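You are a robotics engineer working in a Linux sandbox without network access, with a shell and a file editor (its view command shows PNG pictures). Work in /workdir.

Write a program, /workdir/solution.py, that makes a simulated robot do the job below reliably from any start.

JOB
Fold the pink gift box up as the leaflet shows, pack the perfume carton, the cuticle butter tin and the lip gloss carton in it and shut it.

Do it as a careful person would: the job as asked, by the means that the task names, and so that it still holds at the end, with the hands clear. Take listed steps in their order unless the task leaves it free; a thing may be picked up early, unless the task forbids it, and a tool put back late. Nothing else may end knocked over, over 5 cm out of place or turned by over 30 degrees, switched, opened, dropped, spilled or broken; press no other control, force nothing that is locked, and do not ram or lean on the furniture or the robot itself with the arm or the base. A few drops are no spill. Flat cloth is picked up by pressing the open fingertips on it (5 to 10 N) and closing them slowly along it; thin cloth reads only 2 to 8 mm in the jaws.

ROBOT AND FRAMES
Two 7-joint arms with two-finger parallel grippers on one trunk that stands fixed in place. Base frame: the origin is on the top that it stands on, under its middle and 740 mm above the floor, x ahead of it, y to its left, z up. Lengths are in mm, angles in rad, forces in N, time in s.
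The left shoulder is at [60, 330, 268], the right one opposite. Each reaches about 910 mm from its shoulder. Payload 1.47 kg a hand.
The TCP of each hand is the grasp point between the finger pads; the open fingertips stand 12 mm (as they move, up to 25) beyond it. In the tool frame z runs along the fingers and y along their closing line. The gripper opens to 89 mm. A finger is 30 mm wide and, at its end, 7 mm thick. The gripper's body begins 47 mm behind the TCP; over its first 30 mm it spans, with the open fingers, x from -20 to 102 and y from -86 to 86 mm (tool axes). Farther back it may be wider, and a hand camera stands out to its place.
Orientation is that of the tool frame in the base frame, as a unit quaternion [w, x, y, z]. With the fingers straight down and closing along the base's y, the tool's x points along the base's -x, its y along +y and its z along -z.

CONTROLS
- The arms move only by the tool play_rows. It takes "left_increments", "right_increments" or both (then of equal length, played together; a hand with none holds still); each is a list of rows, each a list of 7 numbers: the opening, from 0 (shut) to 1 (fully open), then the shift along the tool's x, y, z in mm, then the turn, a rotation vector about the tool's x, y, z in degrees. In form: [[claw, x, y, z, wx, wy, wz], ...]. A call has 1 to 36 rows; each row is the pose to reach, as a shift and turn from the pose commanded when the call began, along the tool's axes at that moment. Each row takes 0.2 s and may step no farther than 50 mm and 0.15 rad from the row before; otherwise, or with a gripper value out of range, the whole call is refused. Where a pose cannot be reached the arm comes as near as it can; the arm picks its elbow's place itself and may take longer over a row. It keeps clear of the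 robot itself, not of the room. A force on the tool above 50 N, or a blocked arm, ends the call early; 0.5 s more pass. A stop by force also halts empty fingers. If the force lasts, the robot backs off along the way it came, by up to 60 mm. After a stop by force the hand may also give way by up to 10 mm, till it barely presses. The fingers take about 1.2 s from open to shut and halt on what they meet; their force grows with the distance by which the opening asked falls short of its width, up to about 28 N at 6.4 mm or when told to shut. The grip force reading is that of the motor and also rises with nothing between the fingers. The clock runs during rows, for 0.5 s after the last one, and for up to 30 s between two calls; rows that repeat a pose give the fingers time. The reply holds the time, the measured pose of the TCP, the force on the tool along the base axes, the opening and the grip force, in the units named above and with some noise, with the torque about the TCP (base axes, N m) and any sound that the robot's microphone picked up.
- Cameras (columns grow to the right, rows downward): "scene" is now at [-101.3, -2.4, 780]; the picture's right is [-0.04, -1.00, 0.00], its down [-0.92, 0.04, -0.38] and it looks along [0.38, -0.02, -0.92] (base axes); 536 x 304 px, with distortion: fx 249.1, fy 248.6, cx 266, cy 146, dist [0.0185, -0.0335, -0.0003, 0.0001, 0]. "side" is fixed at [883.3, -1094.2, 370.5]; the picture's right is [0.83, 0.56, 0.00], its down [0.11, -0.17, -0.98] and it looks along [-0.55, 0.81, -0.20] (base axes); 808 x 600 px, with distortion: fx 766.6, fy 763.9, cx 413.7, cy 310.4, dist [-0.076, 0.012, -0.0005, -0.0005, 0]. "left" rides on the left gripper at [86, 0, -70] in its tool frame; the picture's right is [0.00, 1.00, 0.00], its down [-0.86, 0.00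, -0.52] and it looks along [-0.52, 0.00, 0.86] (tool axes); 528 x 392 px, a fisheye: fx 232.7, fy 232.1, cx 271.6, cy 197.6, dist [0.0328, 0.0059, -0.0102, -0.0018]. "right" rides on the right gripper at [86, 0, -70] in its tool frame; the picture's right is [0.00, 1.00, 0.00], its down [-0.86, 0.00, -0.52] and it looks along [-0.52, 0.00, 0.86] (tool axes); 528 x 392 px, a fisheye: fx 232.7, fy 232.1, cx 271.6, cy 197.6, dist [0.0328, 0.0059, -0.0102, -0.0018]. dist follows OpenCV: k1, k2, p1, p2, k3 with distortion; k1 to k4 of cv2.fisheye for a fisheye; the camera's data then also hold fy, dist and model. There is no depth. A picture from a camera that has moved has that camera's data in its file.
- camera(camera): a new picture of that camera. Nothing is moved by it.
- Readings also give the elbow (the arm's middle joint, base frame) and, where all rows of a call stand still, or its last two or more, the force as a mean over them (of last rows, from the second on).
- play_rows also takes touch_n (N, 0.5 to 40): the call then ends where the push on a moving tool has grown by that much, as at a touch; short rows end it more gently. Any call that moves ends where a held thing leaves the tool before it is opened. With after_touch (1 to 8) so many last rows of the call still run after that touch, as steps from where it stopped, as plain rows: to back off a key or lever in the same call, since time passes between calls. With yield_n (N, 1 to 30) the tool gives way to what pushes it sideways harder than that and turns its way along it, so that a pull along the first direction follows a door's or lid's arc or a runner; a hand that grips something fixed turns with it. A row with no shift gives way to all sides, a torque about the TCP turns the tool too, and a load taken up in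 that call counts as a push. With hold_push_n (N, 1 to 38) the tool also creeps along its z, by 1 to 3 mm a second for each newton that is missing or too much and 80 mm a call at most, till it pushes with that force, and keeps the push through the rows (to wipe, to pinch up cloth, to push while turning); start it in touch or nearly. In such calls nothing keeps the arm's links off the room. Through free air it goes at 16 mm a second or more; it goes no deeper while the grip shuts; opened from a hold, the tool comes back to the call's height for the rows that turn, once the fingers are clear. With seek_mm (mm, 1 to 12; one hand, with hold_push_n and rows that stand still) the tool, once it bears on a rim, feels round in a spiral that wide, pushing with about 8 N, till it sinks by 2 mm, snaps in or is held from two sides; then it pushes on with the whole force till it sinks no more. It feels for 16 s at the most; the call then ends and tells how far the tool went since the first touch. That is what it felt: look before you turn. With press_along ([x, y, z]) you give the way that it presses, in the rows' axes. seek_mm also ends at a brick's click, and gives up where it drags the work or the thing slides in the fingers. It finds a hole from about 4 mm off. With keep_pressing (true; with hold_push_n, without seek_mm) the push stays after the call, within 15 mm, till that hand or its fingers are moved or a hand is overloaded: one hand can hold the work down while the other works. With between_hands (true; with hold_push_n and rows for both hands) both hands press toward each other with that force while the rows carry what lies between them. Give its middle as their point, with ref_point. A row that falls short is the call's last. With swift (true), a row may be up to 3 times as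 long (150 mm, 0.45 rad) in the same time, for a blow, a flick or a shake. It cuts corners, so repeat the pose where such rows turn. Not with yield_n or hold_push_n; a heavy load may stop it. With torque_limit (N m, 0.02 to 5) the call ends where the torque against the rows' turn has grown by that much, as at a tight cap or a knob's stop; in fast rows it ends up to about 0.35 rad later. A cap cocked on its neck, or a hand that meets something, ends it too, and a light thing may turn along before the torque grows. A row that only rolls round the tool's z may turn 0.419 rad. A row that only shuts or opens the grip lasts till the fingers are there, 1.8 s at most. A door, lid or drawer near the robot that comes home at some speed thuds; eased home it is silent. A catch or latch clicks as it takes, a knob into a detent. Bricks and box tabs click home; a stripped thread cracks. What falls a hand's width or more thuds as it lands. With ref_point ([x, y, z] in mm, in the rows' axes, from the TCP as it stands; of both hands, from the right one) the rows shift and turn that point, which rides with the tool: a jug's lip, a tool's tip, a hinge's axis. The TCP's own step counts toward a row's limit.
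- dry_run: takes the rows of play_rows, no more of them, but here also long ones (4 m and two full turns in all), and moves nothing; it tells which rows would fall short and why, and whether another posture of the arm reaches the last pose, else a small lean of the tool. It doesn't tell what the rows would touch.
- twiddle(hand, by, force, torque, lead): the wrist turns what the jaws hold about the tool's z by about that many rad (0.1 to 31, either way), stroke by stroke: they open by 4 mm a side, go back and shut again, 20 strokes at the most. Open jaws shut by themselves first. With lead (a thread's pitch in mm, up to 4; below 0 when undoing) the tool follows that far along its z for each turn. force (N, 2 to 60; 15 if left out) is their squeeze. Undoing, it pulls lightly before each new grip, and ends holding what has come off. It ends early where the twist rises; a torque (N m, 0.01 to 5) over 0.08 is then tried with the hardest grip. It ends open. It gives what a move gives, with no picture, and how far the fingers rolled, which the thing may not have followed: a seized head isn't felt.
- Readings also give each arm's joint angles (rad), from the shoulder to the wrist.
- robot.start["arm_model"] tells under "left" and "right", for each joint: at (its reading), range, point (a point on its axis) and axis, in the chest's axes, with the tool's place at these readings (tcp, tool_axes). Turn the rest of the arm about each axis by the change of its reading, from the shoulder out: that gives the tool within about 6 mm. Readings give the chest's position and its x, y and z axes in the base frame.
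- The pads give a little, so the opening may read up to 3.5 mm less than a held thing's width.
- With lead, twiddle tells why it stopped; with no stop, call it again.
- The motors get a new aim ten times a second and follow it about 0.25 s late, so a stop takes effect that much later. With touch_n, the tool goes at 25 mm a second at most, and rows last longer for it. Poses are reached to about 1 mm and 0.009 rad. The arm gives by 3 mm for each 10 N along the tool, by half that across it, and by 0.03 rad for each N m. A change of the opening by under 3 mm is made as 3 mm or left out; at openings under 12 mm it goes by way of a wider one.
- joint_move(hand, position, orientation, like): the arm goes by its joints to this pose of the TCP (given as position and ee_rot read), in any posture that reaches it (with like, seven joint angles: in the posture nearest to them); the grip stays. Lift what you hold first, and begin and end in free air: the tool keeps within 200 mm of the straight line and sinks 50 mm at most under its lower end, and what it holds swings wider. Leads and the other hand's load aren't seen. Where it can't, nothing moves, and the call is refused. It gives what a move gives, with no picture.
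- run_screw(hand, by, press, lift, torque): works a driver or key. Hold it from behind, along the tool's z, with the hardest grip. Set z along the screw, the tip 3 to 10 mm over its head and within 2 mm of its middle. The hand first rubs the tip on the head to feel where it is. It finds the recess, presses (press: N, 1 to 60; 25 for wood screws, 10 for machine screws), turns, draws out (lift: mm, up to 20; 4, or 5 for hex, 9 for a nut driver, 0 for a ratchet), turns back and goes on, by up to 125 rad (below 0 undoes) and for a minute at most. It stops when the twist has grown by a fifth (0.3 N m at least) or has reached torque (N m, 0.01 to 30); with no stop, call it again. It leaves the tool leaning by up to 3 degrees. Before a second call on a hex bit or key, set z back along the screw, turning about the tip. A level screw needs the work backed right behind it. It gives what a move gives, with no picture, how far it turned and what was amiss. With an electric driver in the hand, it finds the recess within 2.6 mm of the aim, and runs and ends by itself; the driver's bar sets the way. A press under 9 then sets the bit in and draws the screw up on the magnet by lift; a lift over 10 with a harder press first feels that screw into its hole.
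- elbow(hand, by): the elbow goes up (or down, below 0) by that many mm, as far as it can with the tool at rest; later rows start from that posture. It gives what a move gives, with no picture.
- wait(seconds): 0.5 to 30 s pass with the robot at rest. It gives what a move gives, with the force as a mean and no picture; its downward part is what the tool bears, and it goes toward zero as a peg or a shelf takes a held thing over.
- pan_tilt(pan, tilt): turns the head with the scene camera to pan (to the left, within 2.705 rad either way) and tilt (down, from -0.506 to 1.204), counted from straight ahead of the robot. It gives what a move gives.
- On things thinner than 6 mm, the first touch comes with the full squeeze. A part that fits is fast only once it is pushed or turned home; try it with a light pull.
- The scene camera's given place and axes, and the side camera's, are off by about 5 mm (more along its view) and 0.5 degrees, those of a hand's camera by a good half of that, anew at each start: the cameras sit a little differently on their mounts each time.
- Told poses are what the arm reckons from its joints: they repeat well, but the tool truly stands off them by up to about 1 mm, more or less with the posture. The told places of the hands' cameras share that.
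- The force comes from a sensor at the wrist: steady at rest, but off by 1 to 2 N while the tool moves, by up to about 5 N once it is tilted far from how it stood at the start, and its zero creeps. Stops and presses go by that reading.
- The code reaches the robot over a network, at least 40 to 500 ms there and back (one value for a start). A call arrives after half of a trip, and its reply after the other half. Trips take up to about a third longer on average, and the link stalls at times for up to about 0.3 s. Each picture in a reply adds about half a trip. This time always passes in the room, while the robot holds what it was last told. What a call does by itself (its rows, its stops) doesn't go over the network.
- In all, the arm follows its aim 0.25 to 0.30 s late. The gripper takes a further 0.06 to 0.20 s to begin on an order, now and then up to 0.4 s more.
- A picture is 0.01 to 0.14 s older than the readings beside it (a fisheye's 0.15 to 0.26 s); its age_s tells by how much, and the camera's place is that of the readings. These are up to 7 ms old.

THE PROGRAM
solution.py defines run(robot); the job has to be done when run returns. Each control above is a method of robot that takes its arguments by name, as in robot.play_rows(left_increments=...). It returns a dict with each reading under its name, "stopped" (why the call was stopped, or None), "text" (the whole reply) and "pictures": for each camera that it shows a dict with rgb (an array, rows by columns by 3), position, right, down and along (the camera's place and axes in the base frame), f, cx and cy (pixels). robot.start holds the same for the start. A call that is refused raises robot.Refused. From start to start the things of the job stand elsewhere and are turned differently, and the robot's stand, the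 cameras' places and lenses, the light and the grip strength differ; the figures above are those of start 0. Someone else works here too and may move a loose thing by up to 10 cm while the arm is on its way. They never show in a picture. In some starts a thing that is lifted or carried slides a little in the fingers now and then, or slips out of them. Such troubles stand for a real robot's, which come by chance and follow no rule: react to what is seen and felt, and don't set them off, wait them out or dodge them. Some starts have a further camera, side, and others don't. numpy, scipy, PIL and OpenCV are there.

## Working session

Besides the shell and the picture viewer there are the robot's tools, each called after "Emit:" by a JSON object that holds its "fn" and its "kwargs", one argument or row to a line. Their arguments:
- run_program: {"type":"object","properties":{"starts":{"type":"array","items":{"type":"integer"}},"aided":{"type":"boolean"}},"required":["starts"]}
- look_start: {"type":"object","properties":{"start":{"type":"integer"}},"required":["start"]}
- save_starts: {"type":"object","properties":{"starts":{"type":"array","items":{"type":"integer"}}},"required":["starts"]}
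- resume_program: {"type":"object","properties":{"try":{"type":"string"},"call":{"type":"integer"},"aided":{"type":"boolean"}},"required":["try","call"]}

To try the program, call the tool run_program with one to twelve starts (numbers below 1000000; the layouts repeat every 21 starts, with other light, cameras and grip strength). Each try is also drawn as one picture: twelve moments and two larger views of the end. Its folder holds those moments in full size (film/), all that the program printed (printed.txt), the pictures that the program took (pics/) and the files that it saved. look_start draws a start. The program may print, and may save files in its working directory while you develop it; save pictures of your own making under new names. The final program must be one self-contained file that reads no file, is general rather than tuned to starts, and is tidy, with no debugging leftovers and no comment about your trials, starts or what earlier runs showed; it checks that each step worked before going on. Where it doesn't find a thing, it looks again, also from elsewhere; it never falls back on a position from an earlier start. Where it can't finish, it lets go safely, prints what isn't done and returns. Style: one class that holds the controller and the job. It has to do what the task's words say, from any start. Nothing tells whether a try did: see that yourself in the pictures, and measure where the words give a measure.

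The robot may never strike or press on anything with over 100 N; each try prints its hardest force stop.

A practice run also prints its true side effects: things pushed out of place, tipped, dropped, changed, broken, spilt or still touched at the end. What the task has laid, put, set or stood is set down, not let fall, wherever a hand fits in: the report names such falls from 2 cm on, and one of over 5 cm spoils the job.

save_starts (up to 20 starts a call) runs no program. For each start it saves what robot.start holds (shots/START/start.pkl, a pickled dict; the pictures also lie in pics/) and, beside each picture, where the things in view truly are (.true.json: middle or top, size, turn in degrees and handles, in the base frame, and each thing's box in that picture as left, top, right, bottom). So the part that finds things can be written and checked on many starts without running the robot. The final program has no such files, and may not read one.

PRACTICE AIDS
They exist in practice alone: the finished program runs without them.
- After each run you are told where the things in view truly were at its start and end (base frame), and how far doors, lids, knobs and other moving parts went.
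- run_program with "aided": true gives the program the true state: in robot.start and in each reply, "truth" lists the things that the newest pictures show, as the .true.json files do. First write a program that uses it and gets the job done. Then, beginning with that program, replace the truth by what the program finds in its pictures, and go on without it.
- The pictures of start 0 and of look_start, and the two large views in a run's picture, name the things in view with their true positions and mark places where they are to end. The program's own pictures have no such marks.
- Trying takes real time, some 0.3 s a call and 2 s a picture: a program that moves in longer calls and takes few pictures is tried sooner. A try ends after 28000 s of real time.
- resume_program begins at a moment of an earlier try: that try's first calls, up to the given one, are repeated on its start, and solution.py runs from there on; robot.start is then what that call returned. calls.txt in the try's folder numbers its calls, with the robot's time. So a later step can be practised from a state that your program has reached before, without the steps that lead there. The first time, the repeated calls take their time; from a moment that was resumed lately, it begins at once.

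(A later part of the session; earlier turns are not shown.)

```bash
cd /workdir; cat src/c_plan.py
```

```text
    # ---- Planning

    @staticmethod
    def posture(hand, pose):
        """Balls (x, y, z, radius) round an arm with its elbow up, the wrist's roll, and how strained it is."""
        p, R, shoulder = pose.p, pose.R, SHOULDER[hand]
        along = R[..., 2]
        hub = p - along * WRIST_BACK
        level = unit(np.cross(along, np.cross(Z, hub - shoulder)))
        aside = level
        for _ in range(8):
            wrist = hub - aside * WRIST_ASIDE
            distance = np.linalg.norm(wrist - shoulder, axis=-1, keepdims=True)
            line = (wrist - shoulder) / distance
            left = unit(np.cross(Z, line))
            ahead = np.clip((distance ** 2 + UPPER_ARM ** 2 - FOREARM ** 2) / (2 * distance), -UPPER_ARM, UPPER_ARM)
            elbow = shoulder + line * ahead + np.cross(line, left) * np.sqrt(UPPER_ARM ** 2 - ahead ** 2)
            fore = unit(wrist - elbow)
            bend = fore - along * dot(fore, along)[..., None]
            aside = unit(aside + unit(bend + .12 * level) * np.sign(dot(bend, level) + .12)[..., None])
        pivot, upper = np.cross(aside, along), unit(elbow - shoulder)
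        roll = np.degrees(np.arctan2(dot(np.cross(aside, R[..., 0]), -along), dot(aside, R[..., 0])))
        distance = distance[..., 0]
        strain = (shortfall(-distance, -600, 25) + shortfall(distance, 190, 20) + shortfall(-abs(roll), -140, 12)
                  + shortfall(dot(pivot, left), .6, .25) + shortfall(dot(bend, level), .3, .25)
                  + shortfall(np.linalg.norm((wrist - shoulder)[..., :2], axis=-1), 150, 25)
                  + shortfall(-abs(heading(line)), -135, 15))
        half = pose.o / 2
        tool = [(0, s * y, z, r) for s in (1, -1) for y, z, r in
                ((half + 4, 10, 16), (half + 6, -16, 19), (28 + .7 * half, -52, 25), (17, -82, 38), (17, -125, 40))]
        tool = np.array(tool + [(-42, 0, -101, 26), (92, 0, -82, 26), (55, 0, -125, 18),
                                (0, 0, -170, 44), (0, 0, -212, 45), (0, 0, -250, 45)], float)
        links = [(wrist, 46), ((wrist + hub) / 2, 44), (wrist + 60 * pivot, 42), (wrist - 70 * fore + 55 * pivot, 40)]
        links += [(elbow + fore * d, 48) for d in (80, 145, 210, 280)]
        links += [(elbow, 65), (elbow - 70 * left, 58), (elbow - 60 * left + 70 * fore, 52)]
        links += [(shoulder + upper * d, 55) for d in (110, 175, 240)]
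        links += [(shoulder - 70 * left, 50), (shoulder - 60 * left + 80 * upper, 46)]
        links += [(0 * p + shoulder - Z * d, 58) for d in (0, 70, 140, 210)]
        centres = np.concatenate([p[..., None, :] + tool[:, :3] @ np.swapaxes(R, -1, -2),
                                  np.stack([centre for centre, _ in links], -2)], -2)
        radii = np.r_[tool[:, 3], [radius for _, radius in links]]
        return np.concatenate([centres, np.broadcast_to(radii[:, None], centres.shape[:-1] + (1,))], -1), roll, strain

    @staticmethod
    def gap(a, b):
        """Least distance between two sets of balls."""
        ca, cb = a[..., :3], b[..., :3]
        squared = dot(ca, ca)[..., None] + dot(cb, cb)[..., None, :] - 2 * ca @ np.swapaxes(cb, -1, -2)
        return (np.sqrt(np.maximum(squared, 0)) - a[..., 3:] - b[..., None, :, 3]).min((-1, -2))

    @staticmethod
    def local(points, place):
        """Points of the base frame in the frame of a thing at (x, y, yaw)."""
        return (points - [place[0], place[1], 0]) @ turn(Z, place[2])

    def margins(self, points):
        """How far points are from the table's front edge, and from its other edges, where walls may stand."""
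        place, (length, depth) = self.table
        q = self.local(points, place)
        return q[..., 1] + depth / 2, np.minimum(length / 2 - abs(q[..., 0]), depth / 2 - q[..., 1])

    def off_leaflet(self, points):
        width, depth, height = LEAFLET
        q = self.local(points, self.leaflet)
        slope = unit([0, depth, height])
        up = np.clip(q @ slope, 0, np.hypot(depth, height))
        nearest = np.clip(q[..., :1], -width / 2, width / 2) * X + up[..., None] * slope
        under = (q @ np.cross(X, slope) < 0) & (q[..., 1] < depth + 60)
        return np.where(under, abs(q[..., 0]) - width / 2, np.linalg.norm(q - nearest, axis=-1))

    def off_tray(self, points):
        beyond = abs(self.local(points, self.tray)) - [TRAY[0] / 2, TRAY[1] / 2, 24]
        return np.linalg.norm(np.maximum(beyond, 0), axis=-1) + np.minimum(beyond[..., :2].max(-1), 0) * (
            beyond[..., 2] < 0)

    def arm_cost(self, hand, pose, tray=True):
        """Cost of the strain on an arm and of its nearness to the room, and the balls round it."""
        balls, _, strain = self.posture(hand, pose)
        centres, radii = balls[..., :-4, :3], balls[..., :-4, 3]
        cost = (strain + risk((self.margins(centres)[1] - radii).min(-1) + 15, 25)
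                + risk((self.off_leaflet(centres) - radii)[..., :-3].min(-1), 30)
                + risk(self.gap(balls[..., :-4, :], POST), 25)
                + risk(self.gap(balls[..., :16, :], balls[..., -7:, :]), 25)
                + risk(self.gap(balls[..., :20, :], COLUMN[OTHER[hand]]), 30) + shortfall(pose.p[..., 0], 120, 110))
        if tray and self.tray is not None:
            cost = cost + shortfall((self.off_tray(centres) - radii).min(-1), 15, 8)
        return cost, balls

    def box_cost(self, points, feet, places):
        """Cost of having the box at these places. `feet` are its points that have to be over the table."""
        world = spread(points, places)
        standing = world[..., points[:, 2] > 8, :]
        cost = (shortfall(np.minimum(*self.margins(spread(feet, places))).min(-1), 22, 8)
                + shortfall(self.margins(world)[1].min(-1), 15, 10)
                + shortfall(self.off_leaflet(world).min(-1), 25, 12))
        if self.tray is not None:
            cost = cost + shortfall(self.off_tray(world).min(-1), 22, 10)
        if standing.size:
            balls = np.concatenate([standing, 0 * standing[..., :1]], -1)
            cost = cost + shortfall(self.gap(balls, np.vstack([POST[:7], COLUMN['left'][:3], COLUMN['right'][:3]])), 15, 15)
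        return cost

    @staticmethod
    def stack(poses):
        return Pose(np.array([pose.p for pose in poses]), np.array([pose.R for pose in poses]),
                    max(pose.o for pose in poses))

    def route(self, hand, target, other=None):
        """The safest of some ways that rise, swing round the arm's own axis and come down, and its cost.

        `other` is the pose of the other hand, if that counts as being in the way.
        """
        start, shoulder = self.goal[hand], SHOULDER[hand]
        ends = []
        for pose in (start, target):
            axis = np.cross(-Z, pose.R[:, 2])
            tilt = unit(axis) * np.arctan2(np.linalg.norm(axis), -pose.R[2, 2])
            bearing = heading(pose.p - shoulder)
            roll = wrap(heading(Rotation.from_rotvec(-tilt).apply(pose.R[:, 0])) - bearing)
            ends.append(np.array([np.linalg.norm((pose.p - shoulder)[:2]), bearing, roll, *tilt]))
        joint = np.degrees(self.reading[hand + '_joint angles'][6]) * (1 if hand == 'left' else -1)
        ends[0][2] += 360 * round((joint - ends[0][2]) / 360)
        ends[1][2] += 360 * round((self.posture(hand, target)[1] - ends[1][2]) / 360)
        card = None if self.place is None else spread(box_points(self.folds), self.place)
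        other = other and self.posture(OTHER[hand], other)[0]
        best = (None, np.inf)
        for height, radius in itertools.product((0, 140, 220, 290, 360), (None, 220, 300, 420)):
            low, high = max(start.p[2], height), max(target.p[2], height)
            swing = []
            for part in np.linspace(0, 1, 11):
                out, bearing, roll, *tilt = ends[0] + (ends[1] - ends[0]) * part
                out += (radius - out) * min(1, 4 * part, 4 - 4 * part) if radius else 0
                swing.append(Pose(shoulder * [1, 1, 0] + [out * cos(bearing), out * sin(bearing), low + (high - low) * part],
                                  Rotation.from_rotvec(tilt).as_matrix() @ aim((cos(bearing + roll), sin(bearing + roll))),
                                  target.o if part or hand in self.busy else start.o))
            way = [start, swing[0]._replace(p=(start.p + swing[0].p) / 2), *swing,
                   target._replace(p=(target.p + swing[-1].p) / 2), target]
            cost, balls = self.arm_cost(hand, self.stack(way))
            cost[3:-3] += shortfall((balls[3:-3, :16, 2] - balls[3:-3, :16, 3]).min(-1), 45, 10)
            if card is not None:
                cost[3:-3] += shortfall(self.gap(balls[3:-3], np.c_[card, np.full(len(card), 10)]), 25, 10)
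            if other is not None:
                cost = cost + risk(self.gap(balls, other) - 20, 25)
            cost = np.maximum(cost - np.maximum(*(cost[k] * np.linspace(1 + k, -k, len(cost)) for k in (0, -1))), 0)
            cost = cost.max() + cost.mean() + height / 4000 + .05 * bool(radius)
            if cost < best[1]:
                best = (way[1:], cost)
        return best

    def stand_aside(self, hand, poses):
        """Park a hand where it is clear of the room and of the other arm at these poses."""
        other = self.posture(OTHER[hand], self.stack(poses))[0].reshape(-1, 4)
        spots = [Pose(SHOULDER[hand] * [1, 1, 0] + [out * cos(bearing), out * sin(bearing), z],
                      aim((cos(bearing), sin(bearing))), self.goal[hand].o)
                 for bearing in range(-105, 106, 15) for out in (280, 350, 420) for z in (290, 360)]
        cost, balls = self.arm_cost(hand, self.stack(spots))
        cost = cost + shortfall(self.gap(balls, other), 90, 40)
        cost = cost + np.linalg.norm(self.stack(spots).p - self.goal[hand].p, axis=-1) / 2000
        routes = [(*self.route(hand, spots[k], self.measured(OTHER[hand])), cost[k]) for k in np.argsort(cost)[:4]]
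        self.fly(hand, *min(routes, key=lambda route: route[1] + route[2])[:2])

    def places(self, turning):
        """Places on the table that the box might be moved to, beginning with the one that it has."""
        yaws = np.arange(-180, 180, 15.) if turning else [self.place[2]]
        grid = np.array(list(itertools.product(np.arange(60, 620, 25.), np.arange(-500, 501, 25.), yaws)))
        return np.vstack([self.place, grid[np.minimum(*self.margins(grid * [1, 1, 0])) > 60]])

    def plan(self, ways, shapes=(), feet=(), turning=True, stay=.6):
        """Choose a way of doing a step, its hands and a place for the box.

        A way has the poses of the hand that works and of the one that holds (or None), in the box frame. `shapes`
        are crease angles that the box goes through. Returns the way, the working hand, the place and the way there.
        """
        now = box_points(self.folds)
        points = np.vstack([now] + [box_points({**self.folds, **shape}) for shape in shapes])
        floor = np.array([(u, v, 0) for u in (-75, 75) for v in (-40, 40)], float)
        places = self.places(turning)
        effort = (stay + np.linalg.norm(places[:, :2] - self.place[:2], axis=1) / 600
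                  + abs(wrap(places[:, 2] - self.place[2])) / 200)
        effort[0] = 0
        base = self.box_cost(points, floor, places) + effort
        keep = base < max(base[0], 6) + 1e-6
        places, base = places[keep], base[keep]
        found = []
        for way, hand in itertools.product(ways, HANDS):
            cost, alive = base + way.get('extra', {}).get(hand, 0), np.arange(len(places))
            jobs = [(OTHER[hand], way['hold'])] if way.get('hold') else []
            work = way['work']
            jobs += [(hand, work[k]) for k in sorted(set(np.linspace(0, len(work) - 1, 6).round().astype(int)))]
            low = [pose.p + pose.R[:, 2] * 20 for _, pose in jobs if pose.p[2] < 45]
            if low:
                cost += shortfall(np.minimum(*self.margins(spread(np.array(low), places))).min(-1), 25, 8)
            worst, holder = np.zeros(len(places)), None
            for mover, pose in jobs:
                limit = max(5, cost[0] + worst[0]) if alive[0] == 0 else 5
                live = cost[alive] + worst[alive] <= max(min(limit, 12), (cost + worst)[alive].min()) + 1e-6
                alive, holder = alive[live], None if holder is None else holder[live]
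                extra, balls = self.arm_cost(mover, placed(pose, places[alive]))
                if mover != hand:
                    holder = balls
                    cost[alive] += extra
                    continue
                if holder is not None:
                    extra = extra + risk(np.minimum(self.gap(balls[:, 13:], holder), self.gap(balls, holder[:, 13:])) - 20, 20)
                worst[alive] = np.maximum(worst[alive], extra)
            total = (cost + worst)[alive]
            found += [(total[k], way, hand, places[alive[k]]) for k in np.argsort(total)[:40]]
        found.sort(key=lambda option: option[0])
        best, carries = (np.inf,), {}
        for cost, way, hand, place in found[:150]:
            if cost >= best[0]:
                break
            if tuple(place) not in carries:
                carries[tuple(place)] = self.carry_plan(place, now, floor) if (place != self.place).any() else (0, None)
            extra, carry = carries[tuple(place)]
            if cost + extra < best[0]:
                best = (cost + extra, way, hand, place, carry)
        return best

    def carry_plan(self, place, points, floor):
        """Cheapest way of sliding the box to `place`: its cost, and the hand, its hold and the places on the way."""
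        flat = self.folds['front'] < 60
        holds = [tip_at((u, v, CARD), aim(camera), OPEN) for u, v in ((0, 60), (0, 0), (0, 130), (-50, 60), (50, 60))
                 for camera in (X, Y, -X, -Y)] if flat else \
                [tip_at((u, -54, 34), aim(camera), 34.) for u in (-45, 45) for camera in (X, -X)]
        parts = np.linspace(0, 1, 11)[:, None]
        bows = [(0, 0)] + [(size * cos(a), size * sin(a)) for size in (50, 110) for a in range(0, 360, 60)]
        change = np.r_[place[:2] - self.place[:2], wrap(place[2] - self.place[2])]
        paths = np.array([self.place + change * parts + np.array([*bow, 0]) * np.sin(np.pi * parts) for bow in bows])
        cost = self.box_cost(points, floor, paths.reshape(-1, 3)).reshape(len(paths), -1)
        cost = np.maximum(cost - np.maximum(cost[:, :1], cost[:, -1:]), 0).max(1) + np.linalg.norm(bows, axis=1) / 500
        best = (np.inf, None)
        for k in np.argsort(cost)[:3]:
            for hand, hold in itertools.product(HANDS, holds):
                poses = placed(hold, paths[k])
                wound = abs(np.diff(self.posture(hand, poses)[1])).max() > 120
                total = cost[k] + self.arm_cost(hand, poses)[0].max() + 50 * wound
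                if flat:
                    total += np.linalg.norm(hold.p[:2] - [0, 60]) / 300
                if total < best[0]:
                    best = (total, (hand, hold, paths[k]))
        return best
```

```bash
cd /workdir; cat src/e_job.py
```

```text
    # ---- Ways of touching the card

    @staticmethod
    def at_edge(hinge, out, radius, angle, lag=0., lean=0., kink=0.):
        """Shut fingers with their narrow side behind a flap's edge, and their tips `lag` past that edge."""
        out = np.array([*out, 0.])
        edge = np.array([*hinge, CARD / 2]) + radius * (out * cos(angle) + Z * sin(angle))
        slope = min(lean, 90 - angle - kink)
        point = edge - lag * (out * sin(slope) + Z * cos(slope)) + (out * sin(angle) - Z * cos(angle)) * CARD / 2
        point[2] = max(point[2], 2.5 + 30 * sin(lean))
        return tip_at(point, aim(out, out * lean), x=-15)

    def behind(self, panel, spot, R, folds):
        """Shut fingers against the outer face of a panel, at a spot (u, v) of the flat blank."""
        turned, shift = panel_frames({**self.folds, **folds})[panel]
        normal = np.clip(-4 * R.T @ turned[:, 2], -1, 1)
        return tip_at(turned @ [*spot, 0] + shift, R, x=-15 * normal[0], y=-11 * normal[1])

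    def prepare(self, ways, shapes=(), **options):
        """Bring the box to a place where one of the ways can be done. Returns that way and the working hand."""
        for attempt in range(8):
            cost, way, hand, place, carry = self.plan(ways, shapes, stay=.6 + .4 * attempt, **options)
            self.note('plan', cost, hand, place, way.get('tag'))
            if carry is None:
                return way, hand
            self.carry(*carry)
            self.look()
        raise Blocked('the box does not come to a place where the hands can work on it')

    def carry(self, hand, hold, path):
        """Slide the box along a path of places: by its front wall, or by pressing on it while it is flat."""
        above = shifted(hold, Z * 50)
        self.travel(hand, placed(above, path[0]), [placed(hold, place) for place in path])
        if self.folds['front'] < 60:
            self.drag(hand, hold, path)
            return
        self.take_wall(hand, hold)
        self.move(hand, *(placed(hold._replace(o=0), place) for place in path[1:]), step=20, rest=1)
        self.place = path[-1]
        self.grip(hand, hold.o)
        self.withdraw(hand, 50)

    def drag(self, hand, hold, path):
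        """The flat blank follows the fingertips by about two thirds of their way."""
        way = (path[-1] - path[0]) * [1, 1, 0]
        way = unit(way) * min(np.linalg.norm(way), 110)
        start = shifted(placed(hold, path[0]), -way / 4)
        self.move(hand, shifted(start, Z * 10), rest=1)
        self.touch(hand, -Z * 18)
        self.move(hand, self.goal[hand], rest=3, hold_push_n=10)
        self.move(hand, shifted(self.goal[hand], way * 1.5), step=7, hold_push_n=10)
        self.place = self.place + way
        self.withdraw(hand, 50)

    def take_places(self, hand, start, hold, force=0):
        """Bring one hand to where its work starts. The other one presses on the box with `force`, or else grips it."""
        holder = OTHER[hand]
        above = {hand: placed(start, self.place), holder: placed(shifted(hold, Z * 75), self.place)}
        first = max(HANDS, key=lambda h: self.route(h, above[h], above[OTHER[h]])[1] + .5 * (h == holder))
        self.travel(first, above[first], [placed(hold, self.place)] * (first == holder))
        self.busy.add(first)
        if first == hand:
            self.travel(holder, above[holder])
        if force:
            self.follow(holder, [shifted(hold, Z * 14)], rest=1)
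            self.press(holder, force)
        else:
            self.take_wall(holder, hold)
        if first == holder:
            self.travel(hand, above[hand])
        self.busy.discard(hand)

    def take_wall(self, hand, hold):
        self.follow(hand, [shifted(hold, Z * 42)])
        self.ease(hand, hold)
        self.grip(hand, 0)
        self.busy.add(hand)

    def ease(self, hand, *poses):
        """Go through poses of the box frame where nothing should be in the way."""
        if self.follow(hand, poses, step=12, touch_n=7):
            raise Blocked(f'something is in the way of the {hand} hand')

    def let_up(self, hand):
        if self.reading[hand + '_gripper_force'] > 15 and self.measured(hand).o > 1:
            self.grip(hand, 34)
        self.move(hand, shifted(self.measured(hand)._replace(o=self.goal[hand].o), Z * 75), step=25, rest=1)
        self.settle(hand)
        self.busy.discard(hand)

    def lift_edge(self, hand, hinge, out, radius, top, push):
        """Raise a flat flap by friction: push on its edge and swing the fingertip up round its crease.

        Returns whether the flap is still felt at the top of the swing.
        """
        outward = turn(Z, self.place[2]) @ [*out, 0]
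        self.follow(hand, [shifted(self.at_edge(hinge, out, radius + 7, 0), Z * 3)], rest=2)
        zero = self.force(hand)
        self.touch(hand, -Z * 12, 2)
        level, give = self.goal[hand], self.give(hand)
        wanted = outward * (push + 1) + Z * 3
        self.move(hand, shifted(level, -outward * 7 - Z * .5), shifted(level, -outward * 7 - .7 * give @ wanted),
                  step=5, rest=1)
        self.load(hand, wanted, zero)
        start = shifted(self.goal[hand], give @ (Z * 3 + outward * push))
        rays = [outward * cos(angle) + Z * sin(angle) for angle in np.linspace(0, top, 7)[1:]]
        self.move(hand, *(shifted(start, (ray - outward) * radius - give @ ray * push) for ray in rays), rest=2)
        return (self.force(hand) - zero) @ outward > 2.5

    # ---- The steps of the leaflet

    def fold_front(self):
        ways = []
        for side, camera in itertools.product((1, -1), (X, -X)):
            sweep = [self.at_edge((-side * 30, -54), -Y[:2], 61, angle, 15) for angle in range(14, 151, 8)]
            flick = self.at_edge((side * 50, -54), -Y[:2], 70, 0)
            ways.append(dict(side=side, sweep=sweep, work=[flick, sweep[0], sweep[9], sweep[-1]], tag=(side, camera),
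                             hold=tip_at((side * 58, 22, CARD), aim(camera, (side * 22, 8)))))
        way, hand = self.prepare(ways, [{'front': 90}], turning=False)
        self.take_places(hand, shifted(way['work'][0], Z * 50), way['hold'], 25)
        lifted = self.lift_edge(hand, (way['side'] * 50, -54), -Y[:2], 63, 42, 11)
        self.note('flick', lifted)
        self.wait(1)
        clear = shifted(self.at_edge((way['side'] * 50, -54), -Y[:2], 78, 0), Z * 3)
        sweep = way['sweep']
        self.follow(hand, [shifted(clear, Z * 35), clear, shifted(sweep[0], -Y * 14), *sweep], rest=1)
        self.note('pushed')
        self.wait(8)
        self.follow(hand, [*sweep[:8:-1], shifted(sweep[9], -Y * 25), shifted(sweep[9], -Y * 25 + Z * 50)])
        self.let_up(OTHER[hand])
        self.folds.update(front=86)

    def lift_tuck(self):
        ways = [dict(u=u, work=[self.at_edge((u, 221.4), Y[:2], 63, angle) for angle in (0, 50)], tag=(u, camera, lean),
                     hold=tip_at((u, 168, CARD), aim(camera, (lean, -18))))
                for u in (-45, 45) for camera in (X, -X, -Y) for lean in (-15, 15)]
        way, hand = self.prepare(ways)
        self.take_places(hand, shifted(way['work'][0], Z * 50), way['hold'], 25)
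        lifted = self.lift_edge(hand, (way['u'], 221.4), Y[:2], 56.6, 52, 11)
        self.note('flick', lifted)
        self.wait(3)
        self.follow(hand, [shifted(way['work'][1], Y * 35), shifted(way['work'][1], Y * 35 + Z * 30)])
        self.let_up(OTHER[hand])
        self.folds.update(tuck=25)

    def fold_back(self):
        """Swing the back wall up by the tuck flap's edge, then push it on over by the lid."""
        ways = []
        for side, u, (spot, lean) in itertools.product((1, -1), (0, 55), ((155, 25), (203, 6))):
            hinge = (side * u, 54)
            up = [self.at_edge(hinge, Y[:2], 218, angle, 16, np.interp(angle, (20, 70), (25, 0)), 22)
                  for angle in range(6, 115, 6)]
            over = [self.at_edge(hinge, Y[:2], np.interp(angle, (90, 125, 144), (167, 135, 120)), angle, 28,
                                 np.interp(angle, (55, 105), (25, 0))) for angle in range(42, 145, 6)]
            ways.append(dict(work=[shifted(up[0], Y * 16), *up, *over], up=up, over=over, tag=(side, u, spot),
                             hold=tip_at((side * spot, 0, CARD), aim(side * X, (side * lean, 0)), OPEN)))
        way, hand = self.prepare(ways, [{'back': 45}, {'back': 90}, {'back': 135}])
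        up, over = way['up'], way['over']
        self.take_places(hand, shifted(way['work'][0], Z * 50), way['hold'], 22)
        self.follow(hand, [way['work'][0], *up], step=25)
        self.note('up')
        self.wait(5)
        self.follow(hand, [*up[:7:-1], shifted(up[7], Y * 15), over[0]], step=25)
        self.note('again')
        for k in range(0, len(over), 4):
            self.follow(hand, over[k:k + 4], step=25)
            self.note('back', k)
        self.wait(8)
        self.follow(hand, [*over[:4:-1], shifted(over[5], Y * 20 + Z * 10), shifted(over[5], Y * 20 + Z * 90)], step=25)
        self.let_up(OTHER[hand])
        self.folds.update(back=84)

    @staticmethod
    def far_holds(side):
        """Grips on the front wall, away from one side."""
        return [tip_at((-side * 50, -54, 34), aim(-side * X, (-side * lean, 0)), 34.) for lean in (5, 17)]

    def fold_ear(self, side, wall):
        """Turn an ear in, past square, so that it springs back to nearly square. `wall` is -1 in front, 1 behind."""
        ear = ('back ear' if wall > 0 else 'front ear', side)
        R = aim((side, -.36), (side * 42, -24)) if wall > 0 else aim(side * X, (side * 20, 0))
        sweep = [self.behind(ear, (side * 123, wall * (86 if wall > 0 else 80)), R, {ear: angle})
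                 for angle in np.linspace(self.folds[ear] - 27, 144, 13)]
        sweep[0] = shifted(sweep[0], [side * 6, 8 * (wall > 0), 0])
        entry = shifted(sweep[0], [side * 45, 0, 30])
        back = [pose for pose in sweep[::-1] if side * (pose.p + pose.R[:, 2] * 25)[0] < 118][:6]
        way, hand = self.prepare([dict(work=[entry, *sweep], hold=hold) for hold in self.far_holds(side)])
        self.take_places(hand, entry, way['hold'])
        self.ease(hand, sweep[0])
        for k in range(1, 13, 4):
            self.follow(hand, sweep[k:k + 4], step=20)
            self.note('ear', k)
        self.wait(8)
        self.follow(hand, back, step=20)
        self.withdraw(hand, 70)
        self.let_up(OTHER[hand])
        self.folds[ear] = 82

    def lift_side(self, side):
        """Bend the end of a side flap up, so that a finger can get under it."""
        out = side * X[:2]
        work = [self.at_edge((side * 160, -12), out, radius, angle) for radius, angle in ((72, 0), (65, 60))]
        way, hand = self.prepare([dict(work=work, hold=hold) for hold in self.far_holds(side)])
        self.take_places(hand, shifted(work[0], Z * 50), way['hold'])
        lifted = self.lift_edge(hand, (side * 160, -12), out, 65, 60, 8)
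        self.note('flick', lifted)
        self.wait(4)
        self.follow(hand, [shifted(work[1], side * X * 45), shifted(work[1], side * X * 45 + Z * 40)], step=25)
        self.let_up(OTHER[hand])
        self.folds.update({('outer', side): 2, ('top', side): 3, ('inner', side): 25})

    def tip_lid_back(self):
        """Bend the lid back, so that it leaves room over the box."""
        ways = []
        for side in (1, -1):
            sweep = [self.at_edge((side * 55, 54), -Y[:2], 154, angle, 16) for angle in range(58, 131, 8)]
            sweep = [shifted(pose, Z * 63) for pose in sweep]
            ways += [dict(work=[shifted(sweep[0], Z * 60), *sweep], hold=hold) for hold in self.far_holds(side)]
        way, hand = self.prepare(ways, [{'lid': -40}])
        self.take_places(hand, way['work'][0], way['hold'])
        self.follow(hand, way['work'][1:], step=25)
        self.note('lid')
        self.wait(6)
        self.follow(hand, way['work'][::-1], step=30)
        self.let_up(OTHER[hand])
        self.folds.update(lid=-16)

    def roll_side(self, side):
        """One finger rolls the inner wall over and down while the other backs the outer wall; then they squeeze.

        The back wall is first pushed upright, or its ear would stand too high for the wall's top to pass. The
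        finger lingers on the ridge, so that both of its creases are bent and not only the weaker one.
        """
        keys, outer, top, inner = [], *(self.folds[part, side] for part in ('outer', 'top', 'inner'))
        for angle in np.linspace(outer, 78, 7):
            curl = max(top + inner, 48)
            turned, shift = panel_frames({('outer', side): angle, ('top', side): top, ('inner', side): curl - top})['inner', side]
            u, _, z = turned @ [side * 181, 0, -6] + shift
            keys.append((side * u, z, np.clip(95 - angle - curl, 18, 44), 0 if z < 45 else 24, 0))
        keys[:0] = [(keys[0][0] + out, max(keys[0][1] - 20, 9) + up, *keys[0][2:]) for out, up in ((70, 40), (70, 0), (22, 0))]
        keys += [(94, 81, 18, 24, 0), (93, 75, 20, 24, 4), (91, 71, 20, 24, 10), (87, 66, 20, 24, 14)]
        ridge = len(keys)
        keys += [(78, 61, 18, 22, 6), (71, 54, 8, 25, 3), (65, 41, 0, 31, 0), (61, 30, 0, 35, 0), (70, 24, 0, 26, 0),
                 (78, 25, 0, 18, 0), (84.8, 27, 0, 10, 0)]
        roll = []
        for u, z, lean, opening, _ in keys:
            R = aim(-Y, (side * lean, -8))
            roll.append(tip_at((side * u, -10, z), R, opening, y=-np.sign(side * R[0, 1]) * opening / 2))
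        nudge = [self.at_edge((side * 65, 54), Y[:2], 167, angle, 12) for angle in range(68, 101, 4)]
        nudge.insert(0, shifted(nudge[0], Z * 90))
        if self.folds['outer', -side] > 85:
            nudge = []
        way, hand = self.prepare([dict(work=roll + nudge, hold=hold) for hold in self.far_holds(side)])
        self.take_places(hand, (nudge + roll)[0], way['hold'])
        if nudge:
            self.follow(hand, nudge + nudge[::-1], step=25)
            self.travel(hand, placed(roll[0], self.place))
        self.follow(hand, roll[:2], step=20)
        self.call('camera', camera=hand)
        self.follow(hand, roll[2:ridge - 4], step=12)
        push = self.give(hand) @ turn(Z, self.place[2]) @ [side * .3, 0, 1]
        for k in range(ridge - 4, len(roll)):
            self.move(hand, shifted(placed(roll[k], self.place), -push * keys[k][4]), step=12, rest=1)
            self.note('roll', k)
            if k == ridge - 1:
                self.wait(4)
        self.grip(hand, 0)
        self.note('shut', self.reading[hand + '_opening'])
        self.grip(hand, 22)
        self.note('open')
        ridge = tip_at((side * 88.5, -10, 76), aim(-Y, (0, -8)))
        self.follow(hand, [shifted(ridge, Z * 6)._replace(o=22), ridge], rest=5)
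        self.note('above')
        self.press(hand, 28)
        self.note('pressed')
        self.withdraw(hand, 70)
        self.let_up(OTHER[hand])
        self.folds.update({('outer', side): 90, ('top', side): 90, ('inner', side): 90})

    @staticmethod
    def grasp(present, pitch):
        """The hand on a present, in a frame on the middle of its top with x along its length."""
        return tip_at((0, 0, -9.5), aim(X, (pitch, 0)), present.width)

    def way_in(self, present, pitch, side):
        """Poses of the box frame that take a present down into the box, the camera toward the front."""
        grasp, tip, poses = self.grasp(present, pitch), max(pitch - 21, 0), []
        for u, v, height, tilt, twist in present.way:
            R = turn(Y, -tilt * np.sign(u) * side) @ turn(Z, twist * side - 90) @ turn(Y, -tip)
            height += CARD + present.width / 2 * sin(tilt) + present.length / 2 * sin(tip)
            top = [side * u, v, height] + R[:, 2] * present.height
            poses.append(Pose(top + R @ grasp.p, R @ grasp.R, 0))
        return poses

    def pick_plan(self, name, hand, pitch):
        """Cost and pose of the best grip of one hand on a present."""
        present, (x, y, top, yaw) = PRESENTS[name], self.presents[name]
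        turns = np.arange(0, 360, 15 if present.length == present.width else 180)
        grips = shifted(placed(self.grasp(present, pitch), [(x, y, yaw + by) for by in turns]), Z * top)
        cost = self.arm_cost(hand, grips, tray=False)[0]
        fingers = grips.p[:, None] + np.array([(dx, dy * (present.width / 2 + 18), 0) for dx in (-15, 0, 15)
                                               for dy in (-1, 1)]) @ np.swapaxes(grips.R, 1, 2)
        for other, (*centre, _, angle) in self.presents.items():
            if other != name:
                beyond = abs(self.local(fingers, (*centre, angle))[..., :2]) - np.array(PRESENTS[other][:2]) / 2
                cost += shortfall(beyond.max(-1).min(-1), 8, 5)
        k = cost.argmin()
        return cost[k], Pose(grips.p[k], grips.R[k], present.width + 18)

    def pack(self, name):
        present, ways = PRESENTS[name], []
        for pitch, side in itertools.product((12, 21, 30), self.packing_sides):
            extra = {hand: self.pick_plan(name, hand, pitch)[0] + pitch / 100 for hand in HANDS}
            work = [pose._replace(o=present.width) for pose in self.way_in(present, pitch, side)]
            ways.append(dict(work=work, extra=extra, pitch=pitch, side=side, tag=(pitch, side, extra)))
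        way, hand = self.prepare(ways)
        self.packing_sides = (way['side'],)
        grip = self.pick_plan(name, hand, way['pitch'])[1]
        self.travel(hand, shifted(grip, Z * 70), [grip] + [placed(pose, self.place) for pose in way['work']])
        self.move(hand, shifted(grip, Z * 25), rest=1)
        if self.move(hand, grip, step=12, touch_n=7):
            raise Blocked(f'something is in the way of the {hand} hand')
        self.grip(hand, 0)
        self.note('grip', self.reading[hand + '_opening'])
        self.move(hand, shifted(self.goal[hand], Z * 40), step=20, rest=2, carrying=True)
        self.note('lift', self.reading[hand + '_opening'], self.force(hand)[2])
        poses = self.way_in(present, way['pitch'], way['side'])
        self.travel(hand, placed(poses[0], self.place))
        self.call('camera', camera=hand)
        self.ease(hand, *poses[1:])
        self.note('down')
        self.touch(hand, -Z * 8, 3)
        self.note('touch', self.local(self.goal[hand].p, self.place) - poses[-1].p)
        self.grip(hand, present.width + 5)
        self.note('open', self.reading[hand + '_opening'])
        self.withdraw(hand, 85)

    def crease_tuck(self):
        """Press the tuck flap's edge down toward the lid's hinge, so that the flap folds and the lid stays."""
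        ways = []
        for side, camera in itertools.product((1, -1), (-Y, Y)):
            sweep = []
            for angle in np.linspace(self.folds['tuck'], 146, 12):
                lid = np.interp(angle, (self.folds['tuck'], 90), (self.folds['lid'], -20))
                turned, shift = panel_frames({**self.folds, 'lid': lid, 'tuck': angle})['tuck']
                edge, face = np.array([(0, 278, 1.5), (0, 261.4, 0)]) @ turned.T + shift
                sweep.append(tip_at((side * 45, edge[1] + 1.6, max(edge[2], face[2]) + .5), aim(camera)))
            ways += [dict(work=[shifted(sweep[0], Z * 25), *sweep], hold=hold) for hold in self.far_holds(side)]
        way, hand = self.prepare(ways, [{'lid': -30}])
        self.take_places(hand, way['work'][0], way['hold'])
        for k in range(1, 13, 3):
            self.follow(hand, way['work'][k:k + 3], step=12)
            self.note('tuck', k)
        self.wait(8)
        self.follow(hand, way['work'][:2:-1], step=30)
        self.let_up(OTHER[hand])
        self.folds.update(tuck=85)

    def fold_wing(self, side):
        """Turn a wing of the lid in as far as it goes, so that it springs back to nearly square."""
        wing, sweep = ('wing', side), []
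        for angle in np.linspace(self.folds[wing] - 28, 156, 13):
            part = np.clip((angle - 10) / 134, 0, 1)
            R = aim((side, -.6 * part), (side * (40 - 10 * part), 18 - 43 * part))
            sweep.append(self.behind(wing, (side * 120, 158), R, {wing: angle}))
        entry = shifted(sweep[0], [side * 30, 15, 40])
        way, hand = self.prepare([dict(work=[entry, *sweep], hold=hold) for hold in self.far_holds(side)])
        self.take_places(hand, entry, way['hold'])
        self.ease(hand, sweep[0])
        for k in range(1, 13, 3):
            self.follow(hand, sweep[k:k + 3], step=20)
            self.note('wing', k)
        self.wait(8)
        self.follow(hand, sweep[:4:-1], step=20)
        self.withdraw(hand, 70)
        self.let_up(OTHER[hand])
        self.folds[wing] = 85

    def shut_lid(self):
        """Straddle the lid's upper crease: one finger brings the lid down and the other steers the tuck flap in."""
        keys = ((self.folds['lid'] - 7, 18, 78), (0, 20, 78), (18, 20, 78), (30, 20, 76), (36, 21, 66), (42, 26, (92, 32)),
                (46, 30, (102, 34)), (50, 34, (110, 36)), (54, 38, (111, 38)), (58, 42, (110, 38)), (62, 42, (108, 35)),
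                (66, 42, (104, 30)), (71, 39, 54), (76, 34, 58), (83, 26, 60), (91, 16, 60))
        ways = []
        for side in (1, -1):
            sweep = []
            for lid, behind, tuck in keys:
                steered = isinstance(tuck, tuple)
                frames = panel_frames({**self.folds, 'back': 90, 'lid': lid, 'tuck': tuck[0] if steered else 88})
                rear = frames['lid'][0] @ [-side * 15, 221.4 - behind, 0] + frames['lid'][1]
                front = frames['tuck'][0] @ [-side * 15, 221.4 + tuck[1], 0] + frames['tuck'][1] if steered else rear - Y * tuck
                across = rear - front
                R = aim(-side * X, (0, -np.degrees(np.arctan2(across[2], across[1]))))
                sweep.append(tip_at((rear + front) / 2, R, np.linalg.norm(across)))
            ways += [dict(work=[shifted(sweep[0], Z * 45), *sweep], tag=(side, v),
                          hold=tip_at((side * 102, v, 62.5), aim(side * X, (side * 25, 0)))) for v in (-10,)]
        way, hand = self.prepare(ways)
        self.take_places(hand, way['work'][0], way['hold'], 20)
        self.ease(hand, way['work'][1])
        for k, pose in enumerate(way['work'][2:]):
            self.follow(hand, [pose], step=8, rest=1)
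            self.note('shut', keys[k + 1], self.reading[hand + '_gripper_force'])
        self.wait(8)
        self.withdraw(hand, 50)
        self.note('released')
        self.let_up(OTHER[hand])
        self.folds.update(lid=90, tuck=90)
```

```bash
cd /workdir; cat aid.py build.py cam.py lay.py topv.py solution.py; ls runs | tail -40; du -sh runs shots v; df -h . | tail -1
```

```text
import sys,pickle,time,traceback; sys.path.insert(0,'/workdir')
from job import *
import job
np.set_printoptions(precision=1,suppress=True,linewidth=220)
NAMES={'front wall':'front','back wall':'back','lid':'lid','tuck flap':'tuck'}
for sn,s in (('right',1),('left',-1)):
    for a,b in (('front ear','front ear'),('back ear','back ear'),('outer wall','outer'),('wall top','top'),('inner wall','inner'),('lid wing','wing')): NAMES[sn+' '+a]=(b,s)
def short(k): return k if isinstance(k,str) else ''.join(w[0] for w in k[0].split())+'+-'[k[1]<0]
ENV={9:(((21,71,46.7),(1220,800)),(-74,60,41)),2:(((333,-170,-90),(1220,800)),(395.7,-145.3,-94))}
class Aided(Packer):
    """practice wrapper: logs the truth"""
    quiet=False
    def __init__(s,robot):
        super().__init__(robot); s.true={}; s.tf={}; s.fresh={}; s.log=[]; s.n=0; s.take(robot.start); s.sounds=[]; s.shown={}
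    def take(s,rep):
        tr=rep.get('truth') or []
        if isinstance(tr,dict): tr=tr.get('things',[])
        s.fresh={}
        for t in tr:
            n=t['name'].replace('pink gift box ',''); s.true[n]=t
            if n in NAMES: s.tf[NAMES[n]]=s.fresh[NAMES[n]]=t['now']
    def call(s,control,**a):
        s.n+=1; rep=super().call(control,**a); s.take(rep)
        s.log.append({k:v for k,v in rep.items() if k not in('pictures','truth','arm_model')})
        for l in rep['text'].split('\n'):
            if not l.startswith(('t:','left_','right_','chest','head','left joints allow','right joints allow','stops so far')) and 'as much as was asked' not in l and l.strip() and control!='camera' and l!='stopped: None': print('   !',s.n,l[:170])
        return rep
    def tplace(s):
        b=s.true['pink gift box']; return np.array([*b['centre'][:2],b['yaw']],float)
    def note(s,*a):
        if a[0]=='plan' and a[1]=='route' and a[3]<1.5: return
        if a[0]=='plan': print(f'#{s.n}',*[round(x,2) if isinstance(x,float) else x for x in a]); return
        if s.quiet: return
        print(f'#{s.n}',*a,'|',' '.join(f'{short(k)}={v:.0f}' for k,v in s.fresh.items() if abs(v-s.shown.get(k,0))>1.5),'|',*[f'{h[0]}{np.round(s.local(s.force(h)+[*s.place[:2],0],s.place))}' for h in HANDS],s.tplace(),s.true['pink gift box']['tilt']); s.shown.update(s.fresh)
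    def save(s,name): pickle.dump({k:getattr(s,k) for k in ('place','folds','table','leaflet','tray','goal','true','tf','n')},open(f'/workdir/v/{name}.pkl','wb')); print('SAVED',name,'at call',s.n)
    def restore(s,name):
        for k,v in pickle.load(open(f'/workdir/v/{name}.pkl','rb')).items(): setattr(s,k,v)
    def items(s): print('   items',*[f"{n[:4]} {s.local(np.array(s.true[n]['centre']),s.tplace())} yaw {wrap(s.true[n]['yaw']-s.tplace()[2]):.0f} tilt {s.true[n]['tilt']}" for n in PRESENTS if n in s.true])
class Truth(Aided):
    def survey(s,k):
        s.table=(np.array(ENV[k][0][0]),ENV[k][0][1]); s.leaflet=np.array(ENV[k][1],float); T=s.true['present tray']
        s.tray=np.array([*T['centre'][:2],T['yaw']+90]); s.place=s.tplace(); print(s.leaflet,s.tray)
    def look(s,cams=('scene','side')):
        for c in cams: s.call('camera',camera=c); s.folds.update(s.fresh)
        s.presents={n:(*s.true[n]['centre'][:2],s.true[n]['foot_top_z'][1],s.true[n]['yaw']) for n in PRESENTS if n in s.true}
        s.place=s.tplace(); print(f'#{s.n} look',s.place,' '.join(f'{short(k)}={v:.0f}' for k,v in s.folds.items() if abs(v)>2.5))
def main(cls):
    def deco(f):
        def run(robot):
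            d=cls(robot)
            try: f(d)
            except (Blocked,Failed) as e: print('BLOCKED',d.n,e,[np.round(d.reading[h+'_joint angles'],2).tolist() for h in HANDS]); print(''.join(traceback.format_exc().split('\n')[3:12:2])[:600])
            pickle.dump(d.log,open('log.pkl','wb'))
        return run
    return deco
def regoal(d):
    d.goal={h:d.measured(h)._replace(o=d.measured(h).o) for h in HANDS}
import glob
open('/workdir/job.py','w').write(''.join(open(f).read() for f in sorted(glob.glob('/workdir/src/*.py'))).rstrip()+'\n')
import numpy as np, json, cv2
def load(png):
    c=json.load(open(png[:-4]+'.json')); c={k:(np.array(v) if isinstance(v,list) else v) for k,v in c.items()}
    c['rgb']=cv2.imread(png)[:,:,::-1].copy(); return c
def project(c,P):
    P=np.asarray(P,float); D=P-c['position']; X=D@c['right'];Y=D@c['down'];Z=D@c['along']; k=c['dist']
    if c['model']=='fisheye':
        r=np.hypot(X,Y)+1e-9; t=np.arctan2(r,Z); t2=t*t; s=t*(1+t2*(k[0]+t2*(k[1]+t2*(k[2]+t2*k[3]))))/r; x=X*s;y=Y*s
    else:
        x=X/Z;y=Y/Z;r2=x*x+y*y; g=1+r2*(k[0]+r2*(k[1]+r2*k[4])); x,y=x*g+2*k[2]*x*y+k[3]*(r2+2*x*x),y*g+k[2]*(r2+2*y*y)+2*k[3]*x*y
    return np.stack([c['cx']+c['f']*x,c['cy']+c['fy']*y],-1)
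def rect(c,o,a,b,ar,br,s=1.0):
    A,B=np.meshgrid(np.arange(ar[0],ar[1],1/s),np.arange(br[0],br[1],1/s))
    uv=project(c,np.array(o)+A[...,None]*np.array(a)+B[...,None]*np.array(b)).astype(np.float32)
    return cv2.remap(c['rgb'],uv[...,0],uv[...,1],cv2.INTER_CUBIC)
def ray(c,uv):
    p=np.array(uv,float).reshape(-1,1,2); K=np.array([[c['f'],0,c['cx']],[0,c['fy'],c['cy']],[0,0,1]])
    n=(cv2.fisheye.undistortPoints(p,K,np.array(c['dist'])) if c['model']=='fisheye' else cv2.undistortPoints(p,K,np.array(c['dist'])))[:,0]
    return n[:,:1]*c['right']+n[:,1:]*c['down']+c['along']
def hit(c,uv,z=0):
    r=ray(c,uv); return c['position']+r*((z-c['position'][2])/r[:,2:])
import json,glob,pickle
def truth(k):
    T={}
    for f in glob.glob(f'shots/{k}/pics/*.true.json'):
        for t in json.load(open(f))['things']: T[t['name']]=t
    return T
if __name__=='__main__':
  for k in range(20):
    T=truth(k); st=pickle.load(open(f'shots/{k}/start.pkl','rb'))
    g=lambda n:(tuple(int(x) for x in T[n]['centre'][:2]),int(T[n]['yaw'])) if n in T else None
    print(k,'box',g('pink gift box'),'tray',g('present tray'),'leaf',[g(n) for n in T if 'leaf' in n],'L',[int(x) for x in st['left_position']],'R',[int(x) for x in st['right_position']])
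  print([n for n in T if 'pink' not in n])
import sys,cv2,numpy as np
from cam import *
def top(c,s=0.4,X=(-500,800),Y=(-850,850)):
    A,B=np.meshgrid(np.arange(Y[1],Y[0],-1/s),np.arange(X[1],X[0],-1/s))
    P=np.stack([B,A,0*A],-1); uv=project(c,P).astype(np.float32)
    D=P-c['position']; bad=(D@c['along'])/np.linalg.norm(D,axis=-1)<0.55
    im=cv2.remap(c['rgb'],uv[...,0],uv[...,1],cv2.INTER_LINEAR); im[bad]=0
    im=im[:,:,::-1].copy()
    for x in range(-400,801,200):
        for y in range(-800,801,200): cv2.circle(im,(int((Y[1]-y)*s),int((X[1]-x)*s)),2 if x or y else 4,(0,255,255),-1)
    return im
if __name__=='__main__':
    ims=[]
    for k in sys.argv[1:]:
        im=top(load(f'shots/{k}/pics/000_scene.png'),0.3); cv2.putText(im,k,(5,20),0,.7,(255,255,255),2); ims.append(im)
    while len(ims)%3: ims.append(ims[0]*0)
    cv2.imwrite('v/a.png',np.vstack([np.hstack(ims[i:i+3]) for i in range(0,len(ims),3)]))
import sys; sys.path.insert(0,'/workdir')
from aid import *
@main(Truth)
def run(d):
    d.restore('s9i'); regoal(d); d.n=344; d.look()
    for n in PRESENTS:
        d.pack(n); d.look(('left','right','scene')); d.items()
    d.save('s9p')
021_start9
022_start9
023_start9
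024_start9
025_start9
026_start9
027_start9
028_start2
029_start2
030_start9
031_start9
032_start9
033_start9
034_start9
035_start9
036_start9
037_start9
038_start9
039_start9
040_start9
041_start9
042_start9
043_start9
044_start9
045_start9
046_start9
047_start9
048_start9
049_start9
050_start9
051_start9
052_start9
053_start9
054_start9
055_start9
056_start9
057_start9
058_start9
059_start9
060_start9
466M	runs
89M	shots
6.9M	v
/dev/vda        252G  1.9G   80G   3% /
```

```bash
cd /workdir; cat shots/2/pics/000_scene.true.json | python -m json.tool | head -150; ls shots/2/pics
```

```text
{
    "time_s": 0.0,
    "things": [
        {
            "name": "pink gift box",
            "centre": [
                100.0,
                -158.0,
                2.0
            ],
            "size": [
                186.0,
                108.0,
                3.0
            ],
            "yaw": -94.0,
            "tilt": 0,
            "foot_top_z": [
                0.0,
                3.0
            ],
            "box": [
                222,
                155,
                284,
                212
            ]
        },
        {
            "name": "perfume carton",
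            "centre": [
                186.0,
                -546.0,
                13.0
            ],
            "size": [
                70.0,
                36.0,
                18.0
            ],
            "yaw": -83.0,
            "tilt": 0,
            "foot_top_z": [
                4.0,
                22.0
            ]
        },
        {
            "name": "pink gift box inside",
            "top": [
                104.0,
                -158.0,
                3.0
            ],
            "size": [
                142.0,
                81.0
            ],
            "yaw": -94.0
        },
        {
            "name": "cuticle butter tin",
            "centre": [
                107.0,
                -556.0,
                13.0
            ],
            "size": [
                47.0,
                47.0,
                17.0
            ],
            "yaw": -83.0,
            "tilt": 0,
            "foot_top_z": [
                4.0,
                21.0
            ]
        },
        {
            "name": "lip gloss carton",
            "centre": [
                256.0,
                -538.0,
                13.0
            ],
            "size": [
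                95.0,
                20.0,
                17.0
            ],
            "yaw": -83.0,
            "tilt": 0,
            "foot_top_z": [
                4.0,
                21.0
            ]
        },
        {
            "name": "gift box leaflet",
            "centre": [
                492.0,
                -152.0,
                133.0
            ],
            "size": [
                420.0,
                193.0,
                265.0
            ],
            "yaw": -94.0,
            "tilt": 0,
            "foot_top_z": [
                0.0,
                265.0
            ],
            "box": [
                82,
                18,
                233,
                158
            ]
        },
        {
            "name": "present tray",
            "centre": [
                177.0,
                -548.0,
                5.0
            ],
            "size": [
                130.0,
                240.0,
                10.0
            ],
            "yaw": -83.0,
            "tilt": 0,
            "foot_top_z": [
                0.0,
                10.0
            ]
        },
        {
            "name": "pink gift box left lid wing",
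            "centre": [
                277.0,
                -65.0,
                2.0
            ],
            "handles": [
000_left.json
000_left.png
000_left.true.json
000_right.json
000_right.png
000_right.true.json
000_scene.json
000_scene.png
000_scene.true.json
000_side.json
000_side.png
000_side.true.json
```

```bash
cd /workdir; cat mont.py; python mont.py v/a.png 3 1.0 shots/{0,1,2,3,4,5,6,7,8,9,10,11}/pics/000_scene.png; ls runs/029_start2/pics runs/030_start9/pics | head -60
```

```text
import sys
from PIL import Image, ImageDraw
def mont(paths, out, cols=3, scale=1.0, crop=None, labels=None):
    ims=[]
    for i,p in enumerate(paths):
        im=Image.open(p).convert('RGB')
        if crop: im=im.crop(crop)
        if scale!=1: im=im.resize((int(im.width*scale),int(im.height*scale)),Image.LANCZOS)
        ImageDraw.Draw(im).text((3,3),labels[i] if labels else '/'.join(p.split('/')[-3:]),fill=(255,255,0))
        ims.append(im)
    w=max(i.width for i in ims);h=max(i.height for i in ims)
    rows=(len(ims)+cols-1)//cols
    M=Image.new('RGB',(w*cols,h*rows))
    for k,im in enumerate(ims): M.paste(im,((k%cols)*w,(k//cols)*h))
    M.save(out)
if __name__=='__main__':
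    mont(sys.argv[4:],sys.argv[1],int(sys.argv[2]),float(sys.argv[3]))
runs/029_start2/pics:
000_left.json
000_left.png
000_right.json
000_right.png
000_scene.json
000_scene.png
000_side.json
000_side.png
002_scene.json
002_scene.png
004_scene.json
004_scene.png
006_scene.json
006_scene.png
007_scene.json
007_scene.png
008_side.json
008_side.png
022_side.json
022_side.png
037_side.json
037_side.png
049_side.json
049_side.png
063_side.json
063_side.png

runs/030_start9/pics:
000_left.json
000_left.png
000_right.json
000_right.png
000_scene.json
000_scene.png
000_side.json
000_side.png
002_scene.json
002_scene.png
004_scene.json
004_scene.png
006_scene.json
006_scene.png
```

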